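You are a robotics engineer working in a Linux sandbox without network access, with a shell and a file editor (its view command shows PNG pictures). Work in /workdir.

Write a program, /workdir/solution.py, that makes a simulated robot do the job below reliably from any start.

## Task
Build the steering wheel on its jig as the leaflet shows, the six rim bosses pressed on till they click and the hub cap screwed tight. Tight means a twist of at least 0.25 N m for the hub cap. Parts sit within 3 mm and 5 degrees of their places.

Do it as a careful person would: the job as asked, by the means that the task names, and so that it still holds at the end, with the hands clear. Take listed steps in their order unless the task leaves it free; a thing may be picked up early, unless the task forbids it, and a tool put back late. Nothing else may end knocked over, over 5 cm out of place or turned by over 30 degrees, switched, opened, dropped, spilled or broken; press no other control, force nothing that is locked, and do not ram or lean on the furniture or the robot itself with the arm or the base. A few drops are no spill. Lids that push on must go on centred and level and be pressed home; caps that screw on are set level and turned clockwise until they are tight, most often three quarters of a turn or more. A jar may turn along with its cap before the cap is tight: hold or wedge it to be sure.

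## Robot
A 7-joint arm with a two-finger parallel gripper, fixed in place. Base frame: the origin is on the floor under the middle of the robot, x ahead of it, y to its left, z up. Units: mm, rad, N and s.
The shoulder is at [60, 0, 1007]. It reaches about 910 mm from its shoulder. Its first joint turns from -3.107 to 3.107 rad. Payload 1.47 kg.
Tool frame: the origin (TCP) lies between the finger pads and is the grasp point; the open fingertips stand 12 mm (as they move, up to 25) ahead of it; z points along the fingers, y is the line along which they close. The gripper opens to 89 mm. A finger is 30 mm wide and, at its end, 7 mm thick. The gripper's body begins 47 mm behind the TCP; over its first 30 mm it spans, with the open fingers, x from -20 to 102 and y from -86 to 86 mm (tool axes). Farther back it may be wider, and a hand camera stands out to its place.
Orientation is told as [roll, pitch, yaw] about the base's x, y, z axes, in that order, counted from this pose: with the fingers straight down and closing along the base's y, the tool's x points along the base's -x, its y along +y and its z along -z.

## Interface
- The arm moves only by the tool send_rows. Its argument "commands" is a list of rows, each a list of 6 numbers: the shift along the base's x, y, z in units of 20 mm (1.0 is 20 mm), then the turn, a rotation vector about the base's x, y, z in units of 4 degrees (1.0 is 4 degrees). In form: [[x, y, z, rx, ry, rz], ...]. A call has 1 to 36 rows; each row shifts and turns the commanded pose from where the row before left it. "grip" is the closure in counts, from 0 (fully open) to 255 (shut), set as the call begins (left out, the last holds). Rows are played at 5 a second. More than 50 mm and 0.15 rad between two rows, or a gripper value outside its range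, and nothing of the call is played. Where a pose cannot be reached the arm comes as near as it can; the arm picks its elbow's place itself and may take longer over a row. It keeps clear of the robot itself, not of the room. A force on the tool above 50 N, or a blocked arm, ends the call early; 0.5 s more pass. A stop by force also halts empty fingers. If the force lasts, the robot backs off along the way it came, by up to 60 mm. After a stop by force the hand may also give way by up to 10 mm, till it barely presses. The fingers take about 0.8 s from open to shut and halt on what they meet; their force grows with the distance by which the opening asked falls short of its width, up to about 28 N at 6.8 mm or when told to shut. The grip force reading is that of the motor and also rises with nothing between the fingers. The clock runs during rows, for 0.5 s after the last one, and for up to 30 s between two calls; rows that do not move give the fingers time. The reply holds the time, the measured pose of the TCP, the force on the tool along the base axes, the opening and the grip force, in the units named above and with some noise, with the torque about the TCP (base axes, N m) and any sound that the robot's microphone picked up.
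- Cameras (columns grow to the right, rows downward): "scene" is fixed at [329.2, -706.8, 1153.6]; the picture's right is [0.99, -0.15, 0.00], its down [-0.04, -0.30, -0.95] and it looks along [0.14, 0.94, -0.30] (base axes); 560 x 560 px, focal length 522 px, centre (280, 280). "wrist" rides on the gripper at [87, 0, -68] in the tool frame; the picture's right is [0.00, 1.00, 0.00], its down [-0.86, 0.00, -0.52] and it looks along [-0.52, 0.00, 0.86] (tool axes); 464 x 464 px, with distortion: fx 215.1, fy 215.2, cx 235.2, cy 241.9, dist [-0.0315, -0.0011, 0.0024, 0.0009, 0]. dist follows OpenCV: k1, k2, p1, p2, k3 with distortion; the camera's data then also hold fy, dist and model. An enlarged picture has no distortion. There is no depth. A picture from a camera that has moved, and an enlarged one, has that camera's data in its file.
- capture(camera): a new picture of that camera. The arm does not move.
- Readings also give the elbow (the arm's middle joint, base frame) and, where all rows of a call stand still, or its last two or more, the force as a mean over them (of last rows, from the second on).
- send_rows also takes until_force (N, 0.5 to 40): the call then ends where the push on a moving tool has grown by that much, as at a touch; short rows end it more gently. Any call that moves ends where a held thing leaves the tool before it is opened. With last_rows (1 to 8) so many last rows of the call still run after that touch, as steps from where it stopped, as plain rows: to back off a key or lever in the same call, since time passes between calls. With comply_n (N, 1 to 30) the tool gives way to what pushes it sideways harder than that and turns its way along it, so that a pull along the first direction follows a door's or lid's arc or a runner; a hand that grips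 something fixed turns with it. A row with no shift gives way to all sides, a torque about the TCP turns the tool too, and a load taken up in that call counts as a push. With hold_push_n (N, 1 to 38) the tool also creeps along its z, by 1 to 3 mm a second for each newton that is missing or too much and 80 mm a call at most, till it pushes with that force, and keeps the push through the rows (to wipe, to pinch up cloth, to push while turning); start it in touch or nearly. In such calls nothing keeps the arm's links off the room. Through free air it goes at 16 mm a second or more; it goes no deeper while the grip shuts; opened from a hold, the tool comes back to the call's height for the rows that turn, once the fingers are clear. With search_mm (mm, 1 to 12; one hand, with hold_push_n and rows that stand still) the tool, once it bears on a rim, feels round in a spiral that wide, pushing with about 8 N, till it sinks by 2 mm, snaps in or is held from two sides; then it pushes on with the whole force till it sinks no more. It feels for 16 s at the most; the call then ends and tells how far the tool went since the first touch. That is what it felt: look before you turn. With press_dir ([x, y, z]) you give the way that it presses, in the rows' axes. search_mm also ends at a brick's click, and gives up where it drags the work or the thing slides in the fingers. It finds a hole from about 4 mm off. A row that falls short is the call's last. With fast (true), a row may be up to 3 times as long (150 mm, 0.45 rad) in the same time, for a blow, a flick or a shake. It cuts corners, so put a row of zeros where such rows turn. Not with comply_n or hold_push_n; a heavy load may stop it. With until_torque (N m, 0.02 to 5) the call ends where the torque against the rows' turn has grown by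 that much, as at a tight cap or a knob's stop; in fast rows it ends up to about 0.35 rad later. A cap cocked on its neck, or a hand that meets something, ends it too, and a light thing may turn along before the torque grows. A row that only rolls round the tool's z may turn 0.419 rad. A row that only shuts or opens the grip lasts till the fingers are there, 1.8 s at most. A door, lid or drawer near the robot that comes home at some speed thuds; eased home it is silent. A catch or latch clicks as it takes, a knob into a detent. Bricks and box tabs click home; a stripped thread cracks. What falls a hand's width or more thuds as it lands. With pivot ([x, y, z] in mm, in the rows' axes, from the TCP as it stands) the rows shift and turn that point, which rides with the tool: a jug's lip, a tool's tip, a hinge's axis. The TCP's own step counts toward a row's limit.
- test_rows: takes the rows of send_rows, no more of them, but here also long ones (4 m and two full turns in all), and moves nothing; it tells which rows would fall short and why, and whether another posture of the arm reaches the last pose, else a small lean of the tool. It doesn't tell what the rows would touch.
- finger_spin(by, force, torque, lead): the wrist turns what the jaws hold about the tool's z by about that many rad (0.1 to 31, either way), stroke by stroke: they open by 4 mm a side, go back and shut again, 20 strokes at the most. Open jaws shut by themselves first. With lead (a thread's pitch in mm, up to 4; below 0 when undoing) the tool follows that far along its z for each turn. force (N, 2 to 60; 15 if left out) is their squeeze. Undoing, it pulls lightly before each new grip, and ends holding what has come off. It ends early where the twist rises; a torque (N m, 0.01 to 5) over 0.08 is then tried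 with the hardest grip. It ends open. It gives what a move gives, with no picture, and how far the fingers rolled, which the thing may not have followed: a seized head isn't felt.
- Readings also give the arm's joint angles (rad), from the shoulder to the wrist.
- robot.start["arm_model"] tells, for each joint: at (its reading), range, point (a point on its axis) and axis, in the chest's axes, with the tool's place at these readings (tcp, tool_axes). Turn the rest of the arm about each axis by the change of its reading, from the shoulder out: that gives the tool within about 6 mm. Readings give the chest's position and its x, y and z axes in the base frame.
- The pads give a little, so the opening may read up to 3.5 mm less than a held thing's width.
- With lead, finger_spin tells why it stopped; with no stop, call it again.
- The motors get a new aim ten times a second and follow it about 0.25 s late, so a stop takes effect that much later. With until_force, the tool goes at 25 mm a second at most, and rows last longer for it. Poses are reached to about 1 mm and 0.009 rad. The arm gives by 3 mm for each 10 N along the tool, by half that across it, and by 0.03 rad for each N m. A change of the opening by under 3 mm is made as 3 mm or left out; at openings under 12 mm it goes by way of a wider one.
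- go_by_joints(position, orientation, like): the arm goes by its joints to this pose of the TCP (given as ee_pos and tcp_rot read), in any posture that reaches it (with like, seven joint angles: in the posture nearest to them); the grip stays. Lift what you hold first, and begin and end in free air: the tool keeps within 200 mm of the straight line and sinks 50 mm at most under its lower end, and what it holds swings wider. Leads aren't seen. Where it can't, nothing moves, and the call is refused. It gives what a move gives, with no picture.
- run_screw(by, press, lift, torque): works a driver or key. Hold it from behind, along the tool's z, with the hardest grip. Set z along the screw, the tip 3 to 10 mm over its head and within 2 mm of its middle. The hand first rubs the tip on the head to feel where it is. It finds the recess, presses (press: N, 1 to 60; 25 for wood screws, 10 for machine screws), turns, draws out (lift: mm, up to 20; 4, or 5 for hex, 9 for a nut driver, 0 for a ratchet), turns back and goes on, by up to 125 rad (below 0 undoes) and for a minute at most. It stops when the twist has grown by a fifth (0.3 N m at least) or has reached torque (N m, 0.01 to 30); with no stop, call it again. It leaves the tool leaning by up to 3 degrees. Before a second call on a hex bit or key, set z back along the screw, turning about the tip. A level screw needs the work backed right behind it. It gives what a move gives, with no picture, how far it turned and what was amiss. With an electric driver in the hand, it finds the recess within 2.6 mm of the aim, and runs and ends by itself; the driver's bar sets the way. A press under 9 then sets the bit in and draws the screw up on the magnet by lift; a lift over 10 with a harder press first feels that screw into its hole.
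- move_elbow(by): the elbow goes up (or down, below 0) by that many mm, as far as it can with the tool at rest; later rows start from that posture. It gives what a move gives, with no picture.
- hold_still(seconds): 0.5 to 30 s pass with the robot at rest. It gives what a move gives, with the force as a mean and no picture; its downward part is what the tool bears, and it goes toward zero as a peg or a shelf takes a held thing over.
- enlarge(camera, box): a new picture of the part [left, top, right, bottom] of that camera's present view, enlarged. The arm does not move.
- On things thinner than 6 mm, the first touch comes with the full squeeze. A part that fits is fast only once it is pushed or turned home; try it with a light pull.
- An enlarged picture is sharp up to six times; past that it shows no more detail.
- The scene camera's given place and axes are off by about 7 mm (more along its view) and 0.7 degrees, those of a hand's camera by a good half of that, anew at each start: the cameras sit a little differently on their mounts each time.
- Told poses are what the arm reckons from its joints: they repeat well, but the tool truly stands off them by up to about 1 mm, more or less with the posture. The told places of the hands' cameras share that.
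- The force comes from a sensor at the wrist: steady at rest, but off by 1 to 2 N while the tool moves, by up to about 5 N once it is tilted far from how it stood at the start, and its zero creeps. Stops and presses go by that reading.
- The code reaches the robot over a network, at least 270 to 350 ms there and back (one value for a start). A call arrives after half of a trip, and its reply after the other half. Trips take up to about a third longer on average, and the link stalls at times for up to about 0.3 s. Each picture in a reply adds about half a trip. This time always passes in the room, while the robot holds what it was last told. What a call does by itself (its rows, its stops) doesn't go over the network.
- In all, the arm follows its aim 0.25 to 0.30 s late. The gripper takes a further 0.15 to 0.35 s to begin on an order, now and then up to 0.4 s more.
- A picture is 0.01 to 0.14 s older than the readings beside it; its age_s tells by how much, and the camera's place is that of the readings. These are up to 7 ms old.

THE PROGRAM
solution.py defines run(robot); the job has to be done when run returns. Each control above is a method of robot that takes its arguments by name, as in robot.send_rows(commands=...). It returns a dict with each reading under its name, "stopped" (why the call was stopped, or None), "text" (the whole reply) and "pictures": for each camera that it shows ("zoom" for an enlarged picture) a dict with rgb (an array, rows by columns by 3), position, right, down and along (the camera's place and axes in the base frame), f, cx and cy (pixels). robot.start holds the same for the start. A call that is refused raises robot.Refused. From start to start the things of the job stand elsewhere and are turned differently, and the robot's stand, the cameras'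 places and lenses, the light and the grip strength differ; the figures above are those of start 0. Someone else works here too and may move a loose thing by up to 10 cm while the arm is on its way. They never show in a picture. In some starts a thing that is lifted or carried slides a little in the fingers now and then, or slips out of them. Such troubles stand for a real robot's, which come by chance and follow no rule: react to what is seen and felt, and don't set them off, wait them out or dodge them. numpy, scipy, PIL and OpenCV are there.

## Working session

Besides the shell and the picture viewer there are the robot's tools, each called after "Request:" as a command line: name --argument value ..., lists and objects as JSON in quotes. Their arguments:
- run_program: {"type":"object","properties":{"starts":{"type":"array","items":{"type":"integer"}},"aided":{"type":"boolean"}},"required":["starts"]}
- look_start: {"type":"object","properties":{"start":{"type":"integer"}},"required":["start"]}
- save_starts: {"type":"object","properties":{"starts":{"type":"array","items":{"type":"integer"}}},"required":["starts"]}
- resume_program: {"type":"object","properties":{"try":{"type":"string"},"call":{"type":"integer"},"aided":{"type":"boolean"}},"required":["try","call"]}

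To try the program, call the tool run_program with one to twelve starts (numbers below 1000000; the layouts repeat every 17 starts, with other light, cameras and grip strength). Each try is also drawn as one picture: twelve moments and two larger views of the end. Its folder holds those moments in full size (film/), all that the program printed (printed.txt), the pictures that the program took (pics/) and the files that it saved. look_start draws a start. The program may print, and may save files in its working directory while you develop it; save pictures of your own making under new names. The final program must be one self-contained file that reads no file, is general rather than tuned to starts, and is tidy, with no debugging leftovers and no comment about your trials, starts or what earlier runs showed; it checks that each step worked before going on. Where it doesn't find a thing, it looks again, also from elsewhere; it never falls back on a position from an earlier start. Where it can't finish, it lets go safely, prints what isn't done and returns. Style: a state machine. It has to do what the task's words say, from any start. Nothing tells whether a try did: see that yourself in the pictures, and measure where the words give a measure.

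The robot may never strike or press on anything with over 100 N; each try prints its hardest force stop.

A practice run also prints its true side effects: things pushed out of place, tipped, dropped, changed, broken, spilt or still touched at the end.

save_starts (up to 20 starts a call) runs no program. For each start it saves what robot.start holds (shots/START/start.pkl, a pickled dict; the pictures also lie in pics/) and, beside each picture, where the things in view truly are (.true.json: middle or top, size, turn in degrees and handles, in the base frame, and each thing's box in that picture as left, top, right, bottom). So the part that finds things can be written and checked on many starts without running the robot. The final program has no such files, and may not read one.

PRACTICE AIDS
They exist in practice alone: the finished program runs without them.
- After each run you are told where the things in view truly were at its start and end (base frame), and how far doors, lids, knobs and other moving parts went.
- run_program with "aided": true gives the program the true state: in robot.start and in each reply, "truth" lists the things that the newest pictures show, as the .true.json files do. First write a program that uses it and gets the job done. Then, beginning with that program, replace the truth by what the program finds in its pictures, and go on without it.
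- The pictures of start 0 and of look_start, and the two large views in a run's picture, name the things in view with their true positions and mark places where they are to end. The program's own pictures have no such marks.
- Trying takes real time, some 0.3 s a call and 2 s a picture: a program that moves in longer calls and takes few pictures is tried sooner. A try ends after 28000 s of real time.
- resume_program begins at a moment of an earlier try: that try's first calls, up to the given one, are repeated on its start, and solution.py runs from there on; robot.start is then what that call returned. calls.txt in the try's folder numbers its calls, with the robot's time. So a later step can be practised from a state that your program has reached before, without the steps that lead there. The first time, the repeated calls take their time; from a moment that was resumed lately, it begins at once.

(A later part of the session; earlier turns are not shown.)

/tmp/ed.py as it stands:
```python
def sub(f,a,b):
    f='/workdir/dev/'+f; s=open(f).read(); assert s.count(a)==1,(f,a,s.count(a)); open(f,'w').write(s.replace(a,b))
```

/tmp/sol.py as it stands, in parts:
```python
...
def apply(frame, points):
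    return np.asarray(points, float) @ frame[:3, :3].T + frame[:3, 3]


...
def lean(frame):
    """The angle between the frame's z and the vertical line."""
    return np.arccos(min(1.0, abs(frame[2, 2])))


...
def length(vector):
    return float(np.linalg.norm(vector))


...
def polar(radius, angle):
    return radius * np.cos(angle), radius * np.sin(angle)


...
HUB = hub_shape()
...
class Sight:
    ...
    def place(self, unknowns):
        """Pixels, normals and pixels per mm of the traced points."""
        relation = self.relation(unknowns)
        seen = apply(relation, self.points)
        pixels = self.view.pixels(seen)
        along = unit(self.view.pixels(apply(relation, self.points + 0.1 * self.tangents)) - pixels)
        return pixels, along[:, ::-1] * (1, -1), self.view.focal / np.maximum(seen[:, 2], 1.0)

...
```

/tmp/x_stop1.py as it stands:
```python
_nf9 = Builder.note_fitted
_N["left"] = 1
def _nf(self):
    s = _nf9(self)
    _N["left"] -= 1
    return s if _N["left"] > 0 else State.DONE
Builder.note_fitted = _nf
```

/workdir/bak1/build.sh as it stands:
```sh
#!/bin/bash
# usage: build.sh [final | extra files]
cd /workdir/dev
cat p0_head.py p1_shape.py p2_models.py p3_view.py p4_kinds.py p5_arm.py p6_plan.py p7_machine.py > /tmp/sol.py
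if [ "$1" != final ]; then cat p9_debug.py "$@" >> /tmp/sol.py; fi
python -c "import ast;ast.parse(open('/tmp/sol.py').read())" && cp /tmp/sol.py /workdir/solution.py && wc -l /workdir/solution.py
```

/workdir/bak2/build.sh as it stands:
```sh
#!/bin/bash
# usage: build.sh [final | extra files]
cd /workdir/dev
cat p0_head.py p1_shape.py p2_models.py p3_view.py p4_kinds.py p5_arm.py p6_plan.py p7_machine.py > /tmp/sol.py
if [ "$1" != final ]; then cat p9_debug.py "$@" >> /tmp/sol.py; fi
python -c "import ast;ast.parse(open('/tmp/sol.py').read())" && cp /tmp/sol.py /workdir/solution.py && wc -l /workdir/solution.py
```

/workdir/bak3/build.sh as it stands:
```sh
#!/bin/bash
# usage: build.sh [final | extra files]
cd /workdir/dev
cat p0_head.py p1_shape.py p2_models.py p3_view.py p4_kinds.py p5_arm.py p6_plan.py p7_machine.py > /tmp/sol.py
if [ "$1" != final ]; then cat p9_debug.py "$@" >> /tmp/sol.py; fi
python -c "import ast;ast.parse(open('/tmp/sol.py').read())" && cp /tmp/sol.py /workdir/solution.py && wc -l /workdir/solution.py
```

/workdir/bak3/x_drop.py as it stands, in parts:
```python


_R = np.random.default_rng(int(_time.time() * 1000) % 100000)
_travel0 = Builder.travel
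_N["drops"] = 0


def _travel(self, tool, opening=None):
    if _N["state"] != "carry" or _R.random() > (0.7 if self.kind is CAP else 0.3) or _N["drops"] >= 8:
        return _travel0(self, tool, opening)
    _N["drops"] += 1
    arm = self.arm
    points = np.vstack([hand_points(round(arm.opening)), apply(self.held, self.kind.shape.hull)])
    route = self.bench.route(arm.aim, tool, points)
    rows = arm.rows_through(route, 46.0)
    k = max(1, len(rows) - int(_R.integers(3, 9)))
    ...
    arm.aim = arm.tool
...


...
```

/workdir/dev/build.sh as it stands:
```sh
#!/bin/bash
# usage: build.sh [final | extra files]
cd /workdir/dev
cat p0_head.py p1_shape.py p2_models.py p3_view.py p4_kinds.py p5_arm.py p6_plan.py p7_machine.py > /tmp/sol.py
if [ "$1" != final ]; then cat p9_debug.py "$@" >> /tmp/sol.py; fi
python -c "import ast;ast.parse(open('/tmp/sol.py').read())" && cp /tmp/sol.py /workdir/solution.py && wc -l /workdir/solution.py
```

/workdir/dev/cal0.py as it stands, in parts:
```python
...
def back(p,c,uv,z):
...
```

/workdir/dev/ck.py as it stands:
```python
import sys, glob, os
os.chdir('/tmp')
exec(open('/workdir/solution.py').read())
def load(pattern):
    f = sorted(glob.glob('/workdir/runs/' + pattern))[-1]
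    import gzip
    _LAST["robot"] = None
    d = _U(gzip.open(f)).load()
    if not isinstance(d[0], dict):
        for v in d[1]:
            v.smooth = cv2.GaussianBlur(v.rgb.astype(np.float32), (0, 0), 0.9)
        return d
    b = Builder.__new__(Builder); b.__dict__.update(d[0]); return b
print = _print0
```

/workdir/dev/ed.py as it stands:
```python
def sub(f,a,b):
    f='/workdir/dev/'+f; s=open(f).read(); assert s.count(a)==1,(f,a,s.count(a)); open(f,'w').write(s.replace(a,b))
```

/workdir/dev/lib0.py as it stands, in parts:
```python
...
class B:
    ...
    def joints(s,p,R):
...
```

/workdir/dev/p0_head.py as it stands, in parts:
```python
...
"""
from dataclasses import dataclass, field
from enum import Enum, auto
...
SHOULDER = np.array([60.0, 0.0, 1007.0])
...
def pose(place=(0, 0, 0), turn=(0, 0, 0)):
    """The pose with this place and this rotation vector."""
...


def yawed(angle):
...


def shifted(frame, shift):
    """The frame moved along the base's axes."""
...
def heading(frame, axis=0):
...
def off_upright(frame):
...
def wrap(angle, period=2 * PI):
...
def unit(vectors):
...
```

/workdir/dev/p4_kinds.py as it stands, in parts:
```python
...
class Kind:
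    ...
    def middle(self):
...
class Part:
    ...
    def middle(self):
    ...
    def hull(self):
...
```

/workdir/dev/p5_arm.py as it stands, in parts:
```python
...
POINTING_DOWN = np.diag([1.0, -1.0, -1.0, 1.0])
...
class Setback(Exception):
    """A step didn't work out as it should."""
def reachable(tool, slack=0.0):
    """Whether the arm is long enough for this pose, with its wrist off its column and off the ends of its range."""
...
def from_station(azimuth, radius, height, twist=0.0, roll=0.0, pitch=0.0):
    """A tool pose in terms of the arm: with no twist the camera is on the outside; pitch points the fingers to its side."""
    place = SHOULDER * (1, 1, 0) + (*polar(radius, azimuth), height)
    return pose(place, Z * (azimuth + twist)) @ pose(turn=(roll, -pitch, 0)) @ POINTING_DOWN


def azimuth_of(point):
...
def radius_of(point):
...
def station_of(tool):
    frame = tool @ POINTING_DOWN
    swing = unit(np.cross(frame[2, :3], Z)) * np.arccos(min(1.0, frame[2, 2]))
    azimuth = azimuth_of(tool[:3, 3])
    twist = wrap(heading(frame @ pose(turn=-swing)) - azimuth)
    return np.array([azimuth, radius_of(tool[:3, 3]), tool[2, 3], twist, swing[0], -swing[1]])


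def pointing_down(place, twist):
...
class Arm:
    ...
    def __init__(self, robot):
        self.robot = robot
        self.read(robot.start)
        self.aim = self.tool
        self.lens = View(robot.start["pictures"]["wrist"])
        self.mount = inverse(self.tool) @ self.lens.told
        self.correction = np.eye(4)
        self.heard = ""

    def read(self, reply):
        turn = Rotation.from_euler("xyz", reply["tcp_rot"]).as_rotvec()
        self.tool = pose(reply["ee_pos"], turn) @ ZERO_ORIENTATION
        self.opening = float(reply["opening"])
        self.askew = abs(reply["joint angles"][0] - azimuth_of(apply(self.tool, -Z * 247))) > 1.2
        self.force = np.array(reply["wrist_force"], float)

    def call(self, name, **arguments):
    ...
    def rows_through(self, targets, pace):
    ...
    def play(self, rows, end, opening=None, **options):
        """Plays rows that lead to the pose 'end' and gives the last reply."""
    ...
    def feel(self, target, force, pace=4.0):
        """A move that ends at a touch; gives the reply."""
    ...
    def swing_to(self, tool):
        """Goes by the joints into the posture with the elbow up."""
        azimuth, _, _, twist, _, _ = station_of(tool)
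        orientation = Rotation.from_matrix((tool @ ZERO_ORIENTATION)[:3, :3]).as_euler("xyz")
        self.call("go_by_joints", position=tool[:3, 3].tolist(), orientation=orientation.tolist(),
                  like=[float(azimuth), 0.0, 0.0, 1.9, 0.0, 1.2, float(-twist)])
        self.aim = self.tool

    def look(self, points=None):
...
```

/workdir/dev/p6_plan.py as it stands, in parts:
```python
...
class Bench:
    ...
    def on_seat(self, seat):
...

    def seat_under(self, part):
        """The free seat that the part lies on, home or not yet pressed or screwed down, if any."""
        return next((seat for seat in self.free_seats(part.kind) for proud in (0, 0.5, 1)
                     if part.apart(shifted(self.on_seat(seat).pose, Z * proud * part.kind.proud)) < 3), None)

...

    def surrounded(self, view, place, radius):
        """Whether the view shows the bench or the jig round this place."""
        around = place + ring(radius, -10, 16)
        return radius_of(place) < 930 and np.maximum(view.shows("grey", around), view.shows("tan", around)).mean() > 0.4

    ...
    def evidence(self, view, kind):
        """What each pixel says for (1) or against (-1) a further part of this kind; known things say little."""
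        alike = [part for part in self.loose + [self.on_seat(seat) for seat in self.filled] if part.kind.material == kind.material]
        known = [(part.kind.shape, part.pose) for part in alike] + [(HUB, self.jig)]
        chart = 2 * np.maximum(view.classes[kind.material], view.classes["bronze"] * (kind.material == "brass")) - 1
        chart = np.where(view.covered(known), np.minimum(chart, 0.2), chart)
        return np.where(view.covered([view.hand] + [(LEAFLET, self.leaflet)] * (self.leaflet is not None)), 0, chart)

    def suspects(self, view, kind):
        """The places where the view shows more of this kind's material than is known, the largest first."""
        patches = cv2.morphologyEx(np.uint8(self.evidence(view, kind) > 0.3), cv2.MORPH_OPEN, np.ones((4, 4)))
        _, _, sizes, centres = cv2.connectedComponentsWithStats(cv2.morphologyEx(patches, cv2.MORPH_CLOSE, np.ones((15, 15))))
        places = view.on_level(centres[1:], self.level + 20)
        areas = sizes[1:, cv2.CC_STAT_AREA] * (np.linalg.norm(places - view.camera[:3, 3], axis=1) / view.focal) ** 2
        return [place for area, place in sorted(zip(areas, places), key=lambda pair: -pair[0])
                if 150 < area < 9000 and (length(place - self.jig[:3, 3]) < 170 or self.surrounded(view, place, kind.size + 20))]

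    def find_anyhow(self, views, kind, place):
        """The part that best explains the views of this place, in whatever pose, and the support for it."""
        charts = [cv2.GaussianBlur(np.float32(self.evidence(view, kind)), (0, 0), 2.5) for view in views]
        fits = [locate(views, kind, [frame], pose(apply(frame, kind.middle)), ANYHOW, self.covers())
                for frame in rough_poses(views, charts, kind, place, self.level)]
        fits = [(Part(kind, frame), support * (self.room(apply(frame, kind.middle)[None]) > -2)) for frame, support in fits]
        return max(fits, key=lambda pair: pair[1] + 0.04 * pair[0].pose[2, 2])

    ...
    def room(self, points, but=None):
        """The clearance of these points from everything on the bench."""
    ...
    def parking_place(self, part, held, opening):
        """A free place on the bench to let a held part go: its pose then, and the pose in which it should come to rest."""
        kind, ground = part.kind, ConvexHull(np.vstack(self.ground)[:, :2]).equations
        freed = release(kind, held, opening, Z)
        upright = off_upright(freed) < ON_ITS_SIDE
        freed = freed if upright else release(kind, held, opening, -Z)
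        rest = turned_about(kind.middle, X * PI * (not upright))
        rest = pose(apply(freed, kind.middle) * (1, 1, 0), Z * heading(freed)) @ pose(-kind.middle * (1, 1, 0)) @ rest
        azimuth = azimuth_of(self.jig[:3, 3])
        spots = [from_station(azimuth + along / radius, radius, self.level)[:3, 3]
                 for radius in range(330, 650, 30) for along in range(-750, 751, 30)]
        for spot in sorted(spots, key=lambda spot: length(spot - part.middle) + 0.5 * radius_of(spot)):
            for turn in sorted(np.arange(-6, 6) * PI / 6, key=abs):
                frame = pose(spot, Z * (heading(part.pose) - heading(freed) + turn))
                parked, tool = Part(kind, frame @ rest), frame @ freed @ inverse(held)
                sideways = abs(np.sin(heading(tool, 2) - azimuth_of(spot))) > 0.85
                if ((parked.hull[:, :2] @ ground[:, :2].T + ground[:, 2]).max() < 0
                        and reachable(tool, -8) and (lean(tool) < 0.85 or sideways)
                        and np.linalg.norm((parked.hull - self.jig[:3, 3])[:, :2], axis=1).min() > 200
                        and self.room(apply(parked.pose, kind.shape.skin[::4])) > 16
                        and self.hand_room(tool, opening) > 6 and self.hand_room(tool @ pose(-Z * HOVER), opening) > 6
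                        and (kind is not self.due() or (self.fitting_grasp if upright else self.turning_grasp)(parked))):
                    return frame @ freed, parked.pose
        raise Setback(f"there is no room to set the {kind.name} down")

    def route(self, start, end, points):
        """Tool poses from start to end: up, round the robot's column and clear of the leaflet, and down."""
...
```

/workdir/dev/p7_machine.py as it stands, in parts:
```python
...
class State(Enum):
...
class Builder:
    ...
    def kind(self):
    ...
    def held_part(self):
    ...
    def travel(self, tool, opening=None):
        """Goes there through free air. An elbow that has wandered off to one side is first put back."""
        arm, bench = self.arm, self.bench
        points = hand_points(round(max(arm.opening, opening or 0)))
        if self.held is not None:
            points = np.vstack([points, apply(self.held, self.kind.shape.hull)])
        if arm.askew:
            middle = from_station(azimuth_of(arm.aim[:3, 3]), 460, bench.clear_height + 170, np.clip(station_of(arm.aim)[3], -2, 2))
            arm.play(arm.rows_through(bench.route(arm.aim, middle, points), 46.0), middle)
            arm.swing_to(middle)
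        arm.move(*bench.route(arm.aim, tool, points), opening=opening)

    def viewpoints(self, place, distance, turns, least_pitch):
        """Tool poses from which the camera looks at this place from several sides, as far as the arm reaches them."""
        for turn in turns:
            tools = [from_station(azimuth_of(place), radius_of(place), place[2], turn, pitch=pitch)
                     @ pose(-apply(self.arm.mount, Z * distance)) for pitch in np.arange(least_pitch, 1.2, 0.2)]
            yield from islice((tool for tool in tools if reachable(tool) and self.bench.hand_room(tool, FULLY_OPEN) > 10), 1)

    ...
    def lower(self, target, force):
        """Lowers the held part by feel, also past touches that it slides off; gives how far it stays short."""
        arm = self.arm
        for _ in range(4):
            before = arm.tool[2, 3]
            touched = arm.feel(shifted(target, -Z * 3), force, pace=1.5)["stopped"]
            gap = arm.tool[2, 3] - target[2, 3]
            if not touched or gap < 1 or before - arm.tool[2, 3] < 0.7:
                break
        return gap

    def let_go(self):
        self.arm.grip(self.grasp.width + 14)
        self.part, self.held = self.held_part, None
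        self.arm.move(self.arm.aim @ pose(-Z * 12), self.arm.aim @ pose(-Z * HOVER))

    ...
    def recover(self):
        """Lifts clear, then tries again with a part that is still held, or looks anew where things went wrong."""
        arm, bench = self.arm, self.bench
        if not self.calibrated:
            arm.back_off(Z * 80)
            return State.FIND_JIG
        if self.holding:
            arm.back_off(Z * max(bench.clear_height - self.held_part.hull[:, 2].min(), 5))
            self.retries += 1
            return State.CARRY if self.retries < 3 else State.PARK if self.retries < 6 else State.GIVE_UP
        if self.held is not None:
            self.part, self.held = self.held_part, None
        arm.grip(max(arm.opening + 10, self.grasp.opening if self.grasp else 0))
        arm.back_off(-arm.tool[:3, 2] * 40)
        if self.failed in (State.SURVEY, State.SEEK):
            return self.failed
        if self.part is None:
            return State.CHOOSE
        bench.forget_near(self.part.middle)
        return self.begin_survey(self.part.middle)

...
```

View /tmp/m.png

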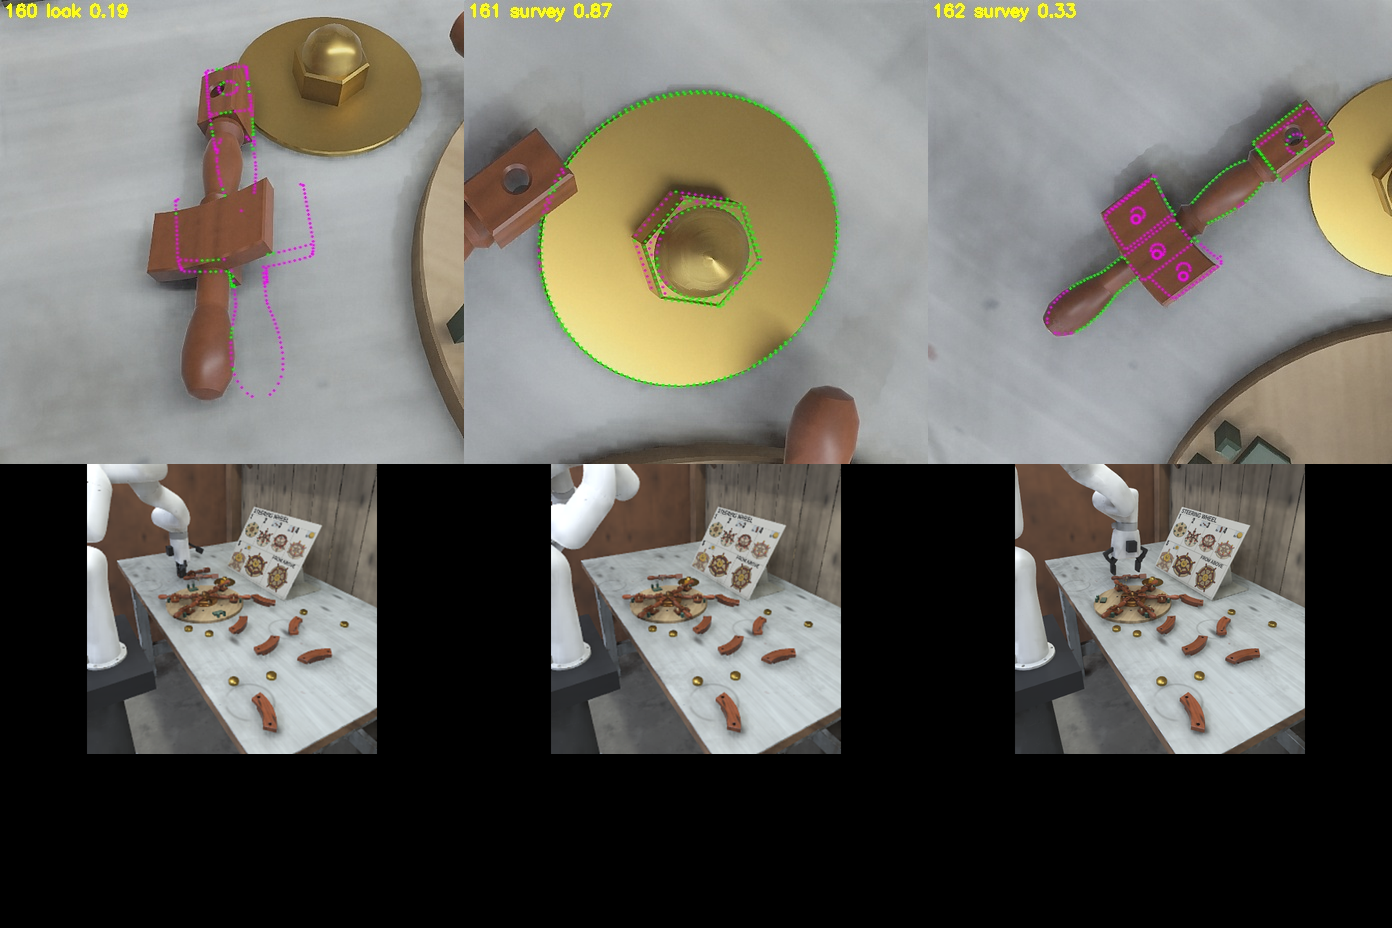

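```bash
cd /workdir/dev; python - <<'E'
from ed import sub
sub('p5_arm.py', '''        self.askew = abs(reply["joint angles"][0] - azimuth_of(apply(self.tool, -Z * 247))) > 1.2
        self.force = np.array(reply["wrist_force"], float)
''', '''        self.joints = reply["joint angles"]
        self.force = np.array(reply["wrist_force"], float)

    @property
    def askew(self):
        """Whether a joint has been at its end, the elbow has wandered off to one side or the wrist has flipped."""
        aside = self.joints[0] - azimuth_of(apply(self.tool, -Z * 247))
        return self.cramped or abs(aside) > 1.2 or abs(self.joints[4]) > 1.8 or self.joints[5] < 0
''')
sub('p5_arm.py', '''        self.heard = ""

    def read''', '''        self.heard, self.cramped = "", False

    def read''')
sub('p5_arm.py', '''            self.aim = self.tool
            raise Setback(f"a move fell short: {reply['stopped']}")''', '''            self.aim, self.cramped = self.tool, not reply["stopped"]
            raise Setback(f"a move fell short: {reply['stopped'] or 'out of reach'}")''')
sub('p5_arm.py', '''float(-twist)])
        self.aim = self.tool
''', '''float(-twist)])
        self.aim, self.cramped = self.tool, False
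''')
sub('p7_machine.py', '''"""Goes there through free air. An elbow that has wandered off to one side is first put back."""''',
 '''"""Goes there through free air; an awkward posture of the arm is first put right."""''')
sub('p6_plan.py', '''    def surrounded(self, view, place, radius):
''', '''    def off_ground(self, points):
        """How far these points lie outside of the area where things have been seen on the bench."""
        sides = ConvexHull(np.vstack(self.ground)[:, :2]).equations
        return (points[:, :2] @ sides[:, :2].T + sides[:, 2]).max()

    def surrounded(self, view, place, radius):
''')
sub('p6_plan.py', '''        return [place for area, place in sorted(zip(areas, places), key=lambda pair: -pair[0])
                if 150 < area < 9000 and (length(place - self.jig[:3, 3]) < 170 or self.surrounded(view, place, kind.size + 20))]
''', '''        return [place for area, place in sorted(zip(areas, places), key=lambda pair: -pair[0])
                if 150 < area < 9000 and self.off_ground(place[None]) < 200
                and (length(place - self.jig[:3, 3]) < 170 or self.surrounded(view, place, kind.size + 20))]
''')
sub('p6_plan.py', '''        alike = [part for part in self.loose + [self.on_seat(seat) for seat in self.filled] if part.kind.material == kind.material]
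        known = [(part.kind.shape, part.pose) for part in alike] + [(HUB, self.jig)]
''', '''        known = [(part.kind.shape, part.pose) for part in self.parts() if part.kind.material == kind.material] + [(HUB, self.jig)]
''')
sub('p6_plan.py', '''    def seat_under(self, part):
''', '''    def parts(self):
        """All known parts, loose or fitted."""
        return self.loose + [self.on_seat(seat) for seat in self.filled]

    def is_new(self, part):
        """Whether a part could lie there, besides all that is known."""
        return self.room(part.middle[None]) > -2 and all(length(other.middle - part.middle) > 10 for other in self.parts())

    def seat_under(self, part):
''')
sub('p6_plan.py', '''        fits = [(Part(kind, frame), support * (self.room(apply(frame, kind.middle)[None]) > -2)) for frame, support in fits]
''', '''        fits = [(Part(kind, frame), support * self.is_new(Part(kind, frame))) for frame, support in fits]
''')
sub('p6_plan.py', '''        kind, ground = part.kind, ConvexHull(np.vstack(self.ground)[:, :2]).equations
''', '''        kind = part.kind
''')
sub('p6_plan.py', '''                if ((parked.hull[:, :2] @ ground[:, :2].T + ground[:, 2]).max() < 0
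                        and reachable(tool, -8) and (lean(tool) < 0.85 or sideways)
                        and np.linalg.norm((parked.hull - self.jig[:3, 3])[:, :2], axis=1).min() > 200
''', '''                if (np.linalg.norm((parked.hull - self.jig[:3, 3])[:, :2], axis=1).min() > 200
                        and reachable(tool, -8) and (lean(tool) < 0.85 or sideways) and self.off_ground(parked.hull) < 0
''')
E
./resume.sh 026_start4 272 /tmp/x_stop1.py
```

```text
/workdir/runs/026_start4/ck0272_recover.pk
2021 /workdir/solution.py
```

Request:
resume_program --try "026_start4" --call 272

```text
start 4: the program ran to its end; ended at 545 s after 47 calls; force stops 0; side effects: none; picture: runs/027_start4/film.png
truly, at the start (base frame, mm): wheel spoke middle [356.0, 347.0, 753.0], turned -156.0 degrees; wheel spoke middle [373.0, 498.0, 753.0], turned 172.0 degrees; wheel spoke middle [370.0, 624.0, 753.0], turned 162.0 degrees; wheel spoke middle [573.0, 407.0, 753.0], turned -173.0 degrees; wheel spoke middle [612.0, 492.0, 753.0], turned 180.0 degrees; wheel spoke middle [537.0, 636.0, 753.0], turned 49.0 degrees; rim segment middle [331.0, -396.0, 750.0], turned -16.0 degrees; rim segment middle [479.0, -193.0, 750.0], turned -71.0 degrees; rim segment middle [616.0, -150.0, 750.0], turned 131.0 degrees; rim segment middle [465.0, -56.0, 750.0], turned -55.0 degrees; rim segment middle [632.0, 50.0, 750.0], turned -159.0 degrees; rim segment middle [565.0, -300.0, 750.0], turned 83.0 degrees; rim boss middle [418.0, -300.0, 746.0], turned 7.0 degrees; rim boss middle [324.0, -270.0, 746.0], turned -5.0 degrees; rim boss middle [319.0, 12.0, 746.0], turned 103.0 degrees; rim boss middle [364.0, -45.0, 746.0], turned 40.0 degrees
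truly, at the end (base frame, mm): wheel spoke middle [358.0, 102.0, 771.0], turned -150.0 degrees; wheel spoke middle [358.0, 198.0, 771.0], turned 150.0 degrees; wheel spoke middle [523.0, 198.0, 771.0], turned 30.0 degrees; wheel spoke middle [398.0, 331.0, 752.0], turned 171.0 degrees; wheel spoke middle [440.0, 55.0, 771.0], turned -90.0 degrees; wheel spoke middle [523.0, 103.0, 771.0], turned -30.0 degrees; rim segment middle [331.0, -396.0, 750.0], turned -16.0 degrees; rim segment middle [479.0, -193.0, 750.0], turned -71.0 degrees; rim segment middle [616.0, -150.0, 750.0], turned 131.0 degrees; rim segment middle [465.0, -56.0, 750.0], turned -55.0 degrees; rim segment middle [632.0, 50.0, 750.0], turned -159.0 degrees; rim segment middle [565.0, -300.0, 750.0], turned 83.0 degrees; rim boss middle [418.0, -300.0, 746.0], turned 7.0 degrees; rim boss middle [324.0, -270.0, 746.0], turned -5.0 degrees; rim boss middle [319.0, 12.0, 746.0], turned 103.0 degrees; rim boss middle [364.0, -45.0, 746.0], turned 40.0 degrees
288 SEEK spoke 0.82 up -0.9 z 12 rjig 221
297 PARK: go_by_joints was refused: it found no way there; nothing moved
300 PARK: go_by_joints was refused: it found no way there; nothing moved
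303 PARK: go_by_joints was refused: it found no way there; nothing moved
305 PARK: go_by_joints was refused: it found no way there; nothing moved
307 PARK: go_by_joints was refused: it found no way there; nothing moved
309 PARK: go_by_joints was refused: it found no way there; nothing moved
313 spoke: NOT DONE, 1 of 6 not fitted
313 rim segment: NOT DONE, 6 of 6 not fitted
313 rim boss: NOT DONE, 6 of 6 not fitted
313 hub cap: NOT DONE, 1 of 1 not fitted
```

```bash
cd /workdir; grep -v "^   fit1[6-8][0-9] spoke sup 0.[0-4]" runs/027_start4/log.txt | cut -c1-260 | head -70
```

```text
== recover real 126 
   #273 t458 send_ 1 {'grip': 0} p[393.1 379.6 813.6] F[ 0.6 -1.7  0.5] Mz0.18 op88.4 q[ 1.6  0.8 -0.3  1.8  2.2 -0.9 -0.8] az1.2 
   #274 t460 send_ 5 {} p[362.4 386.5 838.1] F[ 0.7 -1.7  0.2] Mz0.17 op88.4 q[ 1.6  0.8 -0.3  1.8  2.2 -0.9 -0.8] az1.3 
== survey real 128 
   #275 t463 send_ 9 {} p[343.1 362.  970.4] F[-0.1  0.3  0.1] Mz-0.02 op88.4 q[ 0.8  0.5  0.2  1.4  3.  -1.3 -1.9] az0.9 
   #276 t470 go_by 0 {} p[343.6 362.  970.2] F[-0.2  0.3  0.2] Mz-0.02 op88.4 q[ 0.8 -0.   0.1  2.1  0.   1.1  1.1] az0.9 
   #277 t472 send_ 9 {'grip': 1} p[529.1 363.  970.3] F[ 0.4 -0.8 -0.4] Mz0.02 op88.4 q[ 0.7  0.2 -0.   1.9 -0.   0.8  0. ] az0.7 
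   fit161 cap sup 0.87 n448 try1/5 d[-0.45  2.11 -0.  ] r[ 0.  -0.  -2.9] at[599.31 289.95 740.67] h-3 up1.000
== seek real 141 
   #283 t480 send_ 17 {'grip': 1} p[526.  343.1 862.4] F[ 0.2  0.2 -0.1] Mz-0.01 op88.4 q[ 0.9  0.5 -0.3  1.7  0.1  1.   1.9] az0.6 
   #285 t485 send_ 17 {'grip': 1} p[534.4 367.8 862.3] F[-0.1  0.1 -0.1] Mz-0.01 op88.4 q[ 0.6  0.5  0.1  1.6 -0.1  1.   0. ] az0.7 
   #287 t490 send_ 17 {'grip': 1} p[509.  365.6 862.5] F[-0.2  0.  -0.1] Mz-0.02 op88.4 q[ 0.3  0.5  0.4  1.7 -0.2  1.  -1.8] az0.7 
   fit169 spoke sup 0.82 n295 try1/4 d[ 2.29 -1.49  0.36] r[-5.06  3.23 -0.56] at[612.62 340.85 761.76] h166 up-0.899
   fit170 spoke sup 0.82 n295 try1/4 d[ 3.36 -2.89  0.49] r[-27.49   9.41   0.29] at[612.6  340.83 761.78] h166 up-0.900
   fit174 spoke sup 0.51 n282 try1/5 d[ 0.47 -3.11 -6.79] r[-6.79  0.15 -0.43] at[609.76 328.84 756.5 ] h166 up-0.456
SEEK spoke 0.82 up -0.9 z 12 rjig 221
== seek real 160 
== survey real 160 
== choose real 160 
== look real 160 spoke at [517.88 358.94 753.06] r582 fetch True lean 52 twist -1.02 open 34 site [146.94   0.42  10.97]
   #289 t505 send_ 25 {'grip': 1} p[396.6 391.2 815.4] F[ 0.5 -1.5  0.3] Mz0.15 op88.4 q[ 1.5  0.9 -0.2  1.7  2.1 -0.9 -0.8] az1.2 
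   fit181 spoke sup 0.94 n294 try0/1 d[-0.59  1.11 -0.  ] r[-0.    0.   -0.28] at[611.92 341.47 761.78] h166 up-0.900
== grip real 169 
   #291 t507 send_ 3 {'grip': 158} p[427.3 384.5 790.8] F[ 0.7 -1.5  0.4] Mz0.15 op34.0 q[ 1.4  0.9 -0.2  1.6  2.1 -0.9 -0.8] az1.2 
   fit182 spoke sup 0.93 n296 try0/1 d[ 0.26 -0.11 -0.  ] r[-0.  0.  0.] at[612.18 341.37 761.78] h166 up-0.900
   #293 t510 send_ 8 {'until_force': 6} p[449.4 379.1 772.3] F[ 0.8 -1.5  0.4] Mz0.14 op34.0 q[ 1.4  1.  -0.2  1.6  2.1 -0.8 -0.8] az1.1 
   #294 t511 send_ 1 {'grip': 254} p[449.2 379.2 772.5] F[ 0.8 -1.3  0.4] Mz0.13 op19.1 q[ 1.4  1.  -0.2  1.6  2.1 -0.8 -0.8] az1.1 
   #295 t513 send_ 4 {} p[449.  379.  803.9] F[ 0.7 -1.3 -0.2] Mz0.12 op19.1 q[ 1.4  0.9 -0.3  1.6  2.1 -0.9 -0.8] az1.1 
== carry real 176 
   fit183 spoke sup 0.87 n277 try0/4 d[-0.48 -0.05  1.09] r[-0.87  0.35  0.04] at[612.21 339.78 793.54] h165 up-0.897
== park real 177 
   #297 t516 send_ 9 {} p[389.5 321.2 971.6] F[-0.3  0.2 -0.4] Mz-0.02 op19.1 q[ 0.6  0.5  0.3  1.4  3.  -1.3 -2. ] az0.8 
PARK: go_by_joints was refused: it found no way there; nothing moved
== recover real 181 
   #298 t518 send_ 2 {} p[389.3 321.3 976.5] F[ 0.1  0.1 -0.2] Mz-0.02 op19.1 q[ 0.5  0.5  0.4  1.4  3.  -1.3 -2. ] az0.8 
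== carry real 183 
   fit184 spoke sup 0.85 n277 try0/4 d[ 0.1  -0.02 -0.  ] r[-0.12 -0.03 -0.08] at[480.72 301.16 836.96] h165 up-0.525
== park real 183 
   #300 t520 send_ 3 {} p[389.  321.1 970.4] F[-0.2  0.   0. ] Mz0.0 op19.1 q[ 0.5  0.5  0.4  1.4  3.  -1.3 -2. ] az0.8 
PARK: go_by_joints was refused: it found no way there; nothing moved
== recover real 186 
   #301 t521 send_ 2 {} p[389.7 321.2 975.3] F[-0.3  0.  -0.2] Mz-0.01 op19.1 q[ 0.5  0.5  0.4  1.3  2.9 -1.3 -1.9] az0.8 
== carry real 187 
   fit185 spoke sup 0.84 n278 try0/4 d[-0.03  0.05 -0.12] r[ 0.03 -0.04  0.  ] at[480.17 300.   835.99] h164 up-0.519
== park real 188 
   #303 t524 send_ 3 {} p[389.4 320.5 970.5] F[-0.2 -0.1 -0.3] Mz-0.02 op19.1 q[ 0.5  0.5  0.4  1.4  2.9 -1.3 -2. ] az0.8 
PARK: go_by_joints was refused: it found no way there; nothing moved
== recover real 191 
   #304 t525 send_ 2 {} p[389.5 320.4 975.9] F[-0.3 -0.1 -0.4] Mz-0.01 op19.1 q[ 0.5  0.5  0.4  1.4  2.9 -1.3 -2. ] az0.8 
== park real 193 
   #305 t527 send_ 3 {} p[389.3 320.5 970.7] F[-0.2 -0.2  0. ] Mz0.0 op19.1 q[ 0.5  0.5  0.4  1.4  2.9 -1.3 -1.9] az0.8 
PARK: go_by_joints was refused: it found no way there; nothing moved
== recover real 195 
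   #306 t528 send_ 2 {} p[389.6 320.7 976.1] F[ 0.  -0.1 -0.6] Mz-0.02 op19.1 q[ 0.5  0.5  0.5  1.4  2.9 -1.3 -2. ] az0.8 
== park real 196 
   #307 t530 send_ 3 {} p[389.6 320.7 970.3] F[-0.3 -0.1 -0.1] Mz-0.02 op19.1 q[ 0.5  0.5  0.5  1.4  2.9 -1.3 -1.9] az0.8 
PARK: go_by_joints was refused: it found no way there; nothing moved
== recover real 199 
   #308 t532 send_ 2 {} p[389.9 321.1 975.4] F[ 0.1  0.3 -0.2] Mz-0.02 op19.1 q[ 0.5  0.5  0.5  1.4  2.9 -1.3 -1.9] az0.8 
== park real 200 
   #309 t533 send_ 3 {} p[389.6 321.  970.7] F[-0.6  0.2 -0.5] Mz-0.01 op19.1 q[ 0.5  0.5  0.5  1.4  2.9 -1.3 -1.9] az0.8 
PARK: go_by_joints was refused: it found no way there; nothing moved
== recover real 202 
   #310 t535 send_ 2 {} p[389.8 320.9 975.7] F[-0.1  0.1 -0.4] Mz-0.01 op19.1 q[ 0.5  0.5  0.5  1.4  2.9 -1.3 -1.9] az0.8 
== give_up real 203 
   #311 t541 send_ 27 {'until_force': 5} p[388.7 320.7 870.5] F[-0.5  0.8  0.4] Mz0.0 op18.9 q[ 0.4  0.6  0.6  1.6  2.8 -1.1 -1.8] az0.8 
   #312 t542 send_ 1 {'grip': 161} p[388.9 320.7 870.5] F[-0.2  0.4 -0.2] Mz-0.02 op33.2 q[ 0.4  0.6  0.6  1.6  2.8 -1.1 -1.8] az0.8 
   #313 t545 send_ 8 {} p[389.2 320.7 950.6] F[-0.3  0.  -0.1] Mz-0.02 op33.2 q[ 0.4  0.6  0.6  1.4  2.8 -1.3 -1.9] az0.8 
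spoke: NOT DONE, 1 of 6 not fitted
rim segment: NOT DONE, 6 of 6 not fitted
```

```bash
cd /workdir/dev; python - <<'E'
from ed import sub
sub('p5_arm.py', '''    """A tool pose in terms of the arm: with no twist the camera is on the outside; pitch points the fingers to its side."""
    place = SHOULDER * (1, 1, 0) + (*polar(radius, azimuth), height)
    return pose(place, Z * (azimuth + twist)) @ pose(turn=(roll, -pitch, 0)) @ POINTING_DOWN
''', '''    """A tool pose in terms of the arm: with no twist the camera is on the outside; pitch points the fingers outward."""
    place = SHOULDER * (1, 1, 0) + (*polar(radius, azimuth), height)
    return pose(place, Z * azimuth) @ pose(turn=(roll, -pitch, 0)) @ yawed(twist) @ POINTING_DOWN
''')
sub('p5_arm.py', '''    frame = tool @ POINTING_DOWN
    swing = unit(np.cross(frame[2, :3], Z)) * np.arccos(min(1.0, frame[2, 2]))
    azimuth = azimuth_of(tool[:3, 3])
    twist = wrap(heading(frame @ pose(turn=-swing)) - azimuth)
''', '''    azimuth = azimuth_of(tool[:3, 3])
    frame = yawed(-azimuth) @ tool @ POINTING_DOWN
    swing = unit(np.cross(Z, frame[:3, 2])) * off_upright(frame)
    twist = heading(pose(turn=-swing) @ frame)
''')
sub('p7_machine.py', '''            tools = [from_station(azimuth_of(place), radius_of(place), place[2], turn, pitch=pitch)
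                     @ pose(-apply(self.arm.mount, Z * distance)) for pitch in np.arange(least_pitch, 1.2, 0.2)]
''', '''            tools = [pointing_down(place, turn) @ pose(turn=Y * pitch) @ pose(-apply(self.arm.mount, Z * distance))
                     for pitch in np.arange(least_pitch, 1.2, 0.2)]
''')
sub('p7_machine.py', '''        if arm.askew:
            middle = from_station(azimuth_of(arm.aim[:3, 3]), 460, bench.clear_height + 170, np.clip(station_of(arm.aim)[3], -2, 2))
            arm.play(arm.rows_through(bench.route(arm.aim, middle, points), 46.0), middle)
            arm.swing_to(middle)
''', '''        if arm.cramped or (arm.askew and self.held is None):
            azimuth, _, _, twist, _, _ = station_of(arm.aim)
            middle = from_station(azimuth, 460, bench.clear_height + 170, np.clip(twist, -2, 2))
            arm.play(arm.rows_through(bench.route(arm.aim, middle, points), 46.0), middle)
            arm.aim = arm.tool
            with suppress(Setback):
                arm.swing_to(middle)
''')
sub('p5_arm.py', '''        """Whether a joint has been at its end, the elbow has wandered off to one side or the wrist has flipped."""
        aside = self.joints[0] - azimuth_of(apply(self.tool, -Z * 247))
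        return self.cramped or abs(aside) > 1.2 or abs(self.joints[4]) > 1.8 or self.joints[5] < 0
''', '''        """Whether the elbow has wandered off to one side or the wrist has flipped."""
        aside = self.joints[0] - azimuth_of(apply(self.tool, -Z * 247))
        return abs(aside) > 1.2 or abs(self.joints[4]) > 1.8 or self.joints[5] < 0
''')
sub('p0_head.py', '''from dataclasses import''', '''from contextlib import suppress
from dataclasses import''')
sub('p7_machine.py', '''            self.retries += 1
            return State.CARRY if self.retries < 3 else State.PARK if self.retries < 6 else State.GIVE_UP
''', '''            self.retries += 1
            if self.retries < 6:
                return State.CARRY if self.retries < 3 else State.PARK
            self.put_down()
''')
sub('p7_machine.py', '''        arm = self.arm
        if self.holding:
            arm.feel(shifted(arm.aim, Z * (self.bench.level - self.held_part.hull[:, 2].min() - 5)), 5)
        arm.grip''', '''        arm = self.arm
        if self.holding:
            self.put_down()
        arm.grip''')
sub('p7_machine.py', '''    def let_go(self):
''', '''    def put_down(self):
        """Lowers the held part where it is, till it touches."""
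        self.arm.feel(shifted(self.arm.aim, Z * (self.bench.level - self.held_part.hull[:, 2].min() - 5)), 5)

    def let_go(self):
''')
E
./build.sh; python - <<'E'
exec(open('/workdir/dev/ck.py').read())
r=np.random.default_rng(0)
for _ in range(5):
    s=np.array([r.uniform(-2,2),r.uniform(300,700),900,r.uniform(-3,3),r.uniform(-.8,.8),r.uniform(-.8,.8)])
    print(abs(station_of(from_station(*s))-s).max())
E
./resume.sh 026_start4 272 /tmp/x_stop1.py
```

```text
2019 /workdir/solution.py
4.440892098500626e-16
1.1102230246251565e-16
2.220446049250313e-16
5.551115123125783e-17
4.163336342344337e-16
/workdir/runs/026_start4/ck0272_recover.pk
2031 /workdir/solution.py
```

Request:
resume_program --try "026_start4" --call 272

```text
start 4: the program ran to its end; ended at 566 s after 51 calls; force stops 0; side effects: none; picture: runs/028_start4/film.png
truly, at the start (base frame, mm): wheel spoke middle [356.0, 347.0, 753.0], turned -156.0 degrees; wheel spoke middle [373.0, 498.0, 753.0], turned 172.0 degrees; wheel spoke middle [370.0, 624.0, 753.0], turned 162.0 degrees; wheel spoke middle [573.0, 407.0, 753.0], turned -173.0 degrees; wheel spoke middle [612.0, 492.0, 753.0], turned 180.0 degrees; wheel spoke middle [537.0, 636.0, 753.0], turned 49.0 degrees; rim segment middle [331.0, -396.0, 750.0], turned -16.0 degrees; rim segment middle [479.0, -193.0, 750.0], turned -71.0 degrees; rim segment middle [616.0, -150.0, 750.0], turned 131.0 degrees; rim segment middle [465.0, -56.0, 750.0], turned -55.0 degrees; rim segment middle [632.0, 50.0, 750.0], turned -159.0 degrees; rim segment middle [565.0, -300.0, 750.0], turned 83.0 degrees; rim boss middle [418.0, -300.0, 746.0], turned 7.0 degrees; rim boss middle [324.0, -270.0, 746.0], turned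 -5.0 degrees; rim boss middle [319.0, 12.0, 746.0], turned 103.0 degrees; rim boss middle [364.0, -45.0, 746.0], turned 40.0 degrees
truly, at the end (base frame, mm): wheel spoke middle [358.0, 102.0, 771.0], turned -150.0 degrees; wheel spoke middle [358.0, 198.0, 771.0], turned 150.0 degrees; wheel spoke middle [523.0, 198.0, 771.0], turned 30.0 degrees; wheel spoke middle [440.0, 246.0, 771.0], turned 90.0 degrees; wheel spoke middle [440.0, 55.0, 771.0], turned -90.0 degrees; wheel spoke middle [523.0, 103.0, 771.0], turned -30.0 degrees; rim segment middle [331.0, -396.0, 750.0], turned -16.0 degrees; rim segment middle [479.0, -193.0, 750.0], turned -71.0 degrees; rim segment middle [616.0, -150.0, 750.0], turned 131.0 degrees; rim segment middle [465.0, -56.0, 750.0], turned -55.0 degrees; rim segment middle [632.0, 50.0, 750.0], turned -159.0 degrees; rim segment middle [565.0, -300.0, 750.0], turned 83.0 degrees; rim boss middle [418.0, -300.0, 746.0], turned 7.0 degrees; rim boss middle [324.0, -270.0, 746.0], turned -5.0 degrees; rim boss middle [319.0, 12.0, 746.0], turned 103.0 degrees; rim boss middle [364.0, -45.0, 746.0], turned 40.0 degrees
287 SEEK spoke 0.83 up -0.9 z 12 rjig 221
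323 spoke: done
323 rim segment: NOT DONE, 6 of 6 not fitted
323 rim boss: NOT DONE, 6 of 6 not fitted
323 hub cap: NOT DONE, 1 of 1 not fitted
```

```bash
cd /workdir; grep -v "^   fit1[6-8][0-9] spoke sup 0.[0-4]" runs/028_start4/log.txt | cut -c1-200 | sed -n 16,52p; cd dev; ./build.sh x_drop.py
```

```text
SEEK spoke 0.83 up -0.9 z 12 rjig 221
== seek real 34 
== survey real 34 
== choose real 34 
== look real 34 spoke at [518.02 358.81 752.75] r582 fetch True lean 52 twist -1.02 open 34 site [146.85   0.36  10.84]
   #288 t503 send_ 25 {'grip': 1} p[396.3 390.9 815.2] F[ 0.6 -1.5  0.6] Mz0.15 op88.4 q[ 1.1  0.4  0.1  2.2 -1.3  1.   2.4] az1.2 
   fit181 spoke sup 0.91 n294 try0/1 d[-0.19  1.02 -0.  ] r[-0.   -0.   -0.32] at[612.49 341.36 761.31] h166 up-0.897
== grip real 44 
   #290 t506 send_ 3 {'grip': 158} p[427.1 384.2 790.4] F[ 0.8 -1.3  0.1] Mz0.13 op34.0 q[ 1.1  0.5 -0.   2.1 -1.4  0.9  2.4] az1.2 
   fit182 spoke sup 0.92 n296 try0/1 d[ 0.05 -0.35  0.  ] r[-0.   -0.    0.03] at[612.55 341.06 761.31] h166 up-0.897
   #292 t508 send_ 8 {'until_force': 6} p[450.8 378.5 771.5] F[ 0.6 -1.5  0.2] Mz0.15 op34.0 q[ 1.1  0.6 -0.   2.1 -1.4  0.9  2.5] az1.1 
   #293 t510 send_ 1 {'grip': 254} p[450.5 378.8 771.7] F[ 0.5 -1.4  0.4] Mz0.16 op19.1 q[ 1.1  0.6 -0.   2.1 -1.4  0.9  2.5] az1.1 
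   #294 t512 send_ 4 {} p[450.5 378.7 803.7] F[ 0.4 -1.6  0. ] Mz0.17 op19.1 q[ 1.1  0.5 -0.   2.1 -1.4  0.9  2.4] az1.1 
== carry real 51 
   fit183 spoke sup 0.86 n278 try0/4 d[-0.41  0.1   0.76] r[-0.65  0.31  0.21] at[612.37 340.27 793.72] h165 up-0.896
== park real 52 
   #296 t518 send_ 23 {} p[420.6 413.  869.1] F[ 0.  -1.1  0.5] Mz0.13 op19.1 q[ 1.2  0.8  0.1  1.6 -1.2  1.8 -0.1] az1.3 
   fit184 spoke sup 0.86 n278 try0/4 d[ 0.13 -0.08 -0.22] r[-0.13 -0.22  0.09] at[544.78 372.18 765.71] h165 up0.753
   #298 t520 send_ 1 {'until_force': 8} p[420.5 412.7 865.5] F[-0.1 -1.2  0.9] Mz0.15 op19.1 q[ 1.2  0.8  0.1  1.6 -1.2  1.7 -0.2] az1.3 
   #299 t525 send_ 20 {'until_force': 6} p[421.  413.2 835.2] F[ 0.  -1.2  1.1] Mz0.14 op19.1 q[ 1.2  0.9  0.1  1.5 -1.2  1.7 -0.1] az1.3 
   gap -3.5
   #300 t526 send_ 1 {'grip': 163} p[421.  413.1 835.2] F[-0.1 -1.3  1.4] Mz0.16 op32.3 q[ 1.2  0.9  0.1  1.5 -1.2  1.7 -0.1] az1.3 
   #301 t528 send_ 3 {} p[366.6 455.8 847.1] F[ 0.2 -1.2  1.1] Mz0.12 op32.3 q[ 1.3  1.   0.1  1.4 -1.2  1.9 -0.2] az1.4 
   #302 t530 send_ 1 {'grip': 1} p[366.9 455.9 847.6] F[ 0.1 -1.1  1.1] Mz0.11 op88.4 q[ 1.3  1.   0.1  1.4 -1.2  1.9 -0.2] az1.4 
== survey real 70 
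   #303 t534 send_ 17 {'grip': 1} p[491.8 398.  969.7] F[ 0.5 -0.4 -0.5] Mz0.02 op88.4 q[ 0.5  0.2  0.2  1.9 -0.1  0.8  0. ] az0.7 
   fit185 spoke sup 0.88 n368 try0/4 d[-0.75 -0.14 -0.  ] r[-0.   -0.    0.19] at[542.61 366.64 740.67] h149 up1.000
== survey real 75 
== choose real 75 
== look real 75 spoke at [460.36 416.06 753.67] r577 fetch False lean 0 twist 1.84 open 32 site [68.5 -0.   3. ]
   #306 t540 send_ 16 {'grip': 1} p[484.7 403.1 838. ] F[-0.2  0.   0. ] Mz-0.02 op88.4 q[ 0.4  0.6  0.4  1.7 -0.3  0.9 -1.7] az0.8 
   fit186 spoke sup 0.81 n396 try0/4 d[-1.11  0.21 -0.  ] r[0.  0.  0.1] at[541.58 366.98 740.67] h149 up1.000
== grip real 79 
   #308 t542 send_ 3 {'grip': 163} p[483.  402.3 798.1] F[-0.3  0.3  0. ] Mz-0.01 op31.5 q[ 0.4  0.6  0.4  1.7 -0.3  0.8 -1.6] az0.8 
   fit187 spoke sup 0.83 n402 try0/4 d[0.   0.13 0.  ] r[ 0.   -0.    0.03] at[541.61 367.16 740.67] h149 up1.000
   #310 t545 send_ 8 {'until_force': 6} p[482.4 402.6 768.6] F[-0.4  0.1  0. ] Mz-0.02 op31.5 q[ 0.4  0.7  0.4  1.7 -0.4  0.8 -1.6] az0.8 
   #311 t547 send_ 1 {'grip': 254} p[482.4 402.5 768.6] F[-0.5  0.   0.1] Mz-0.01 op16.8 q[ 0.4  0.7  0.4  1.7 -0.4  0.8 -1.6] az0.8 
2044 /workdir/solution.py
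```

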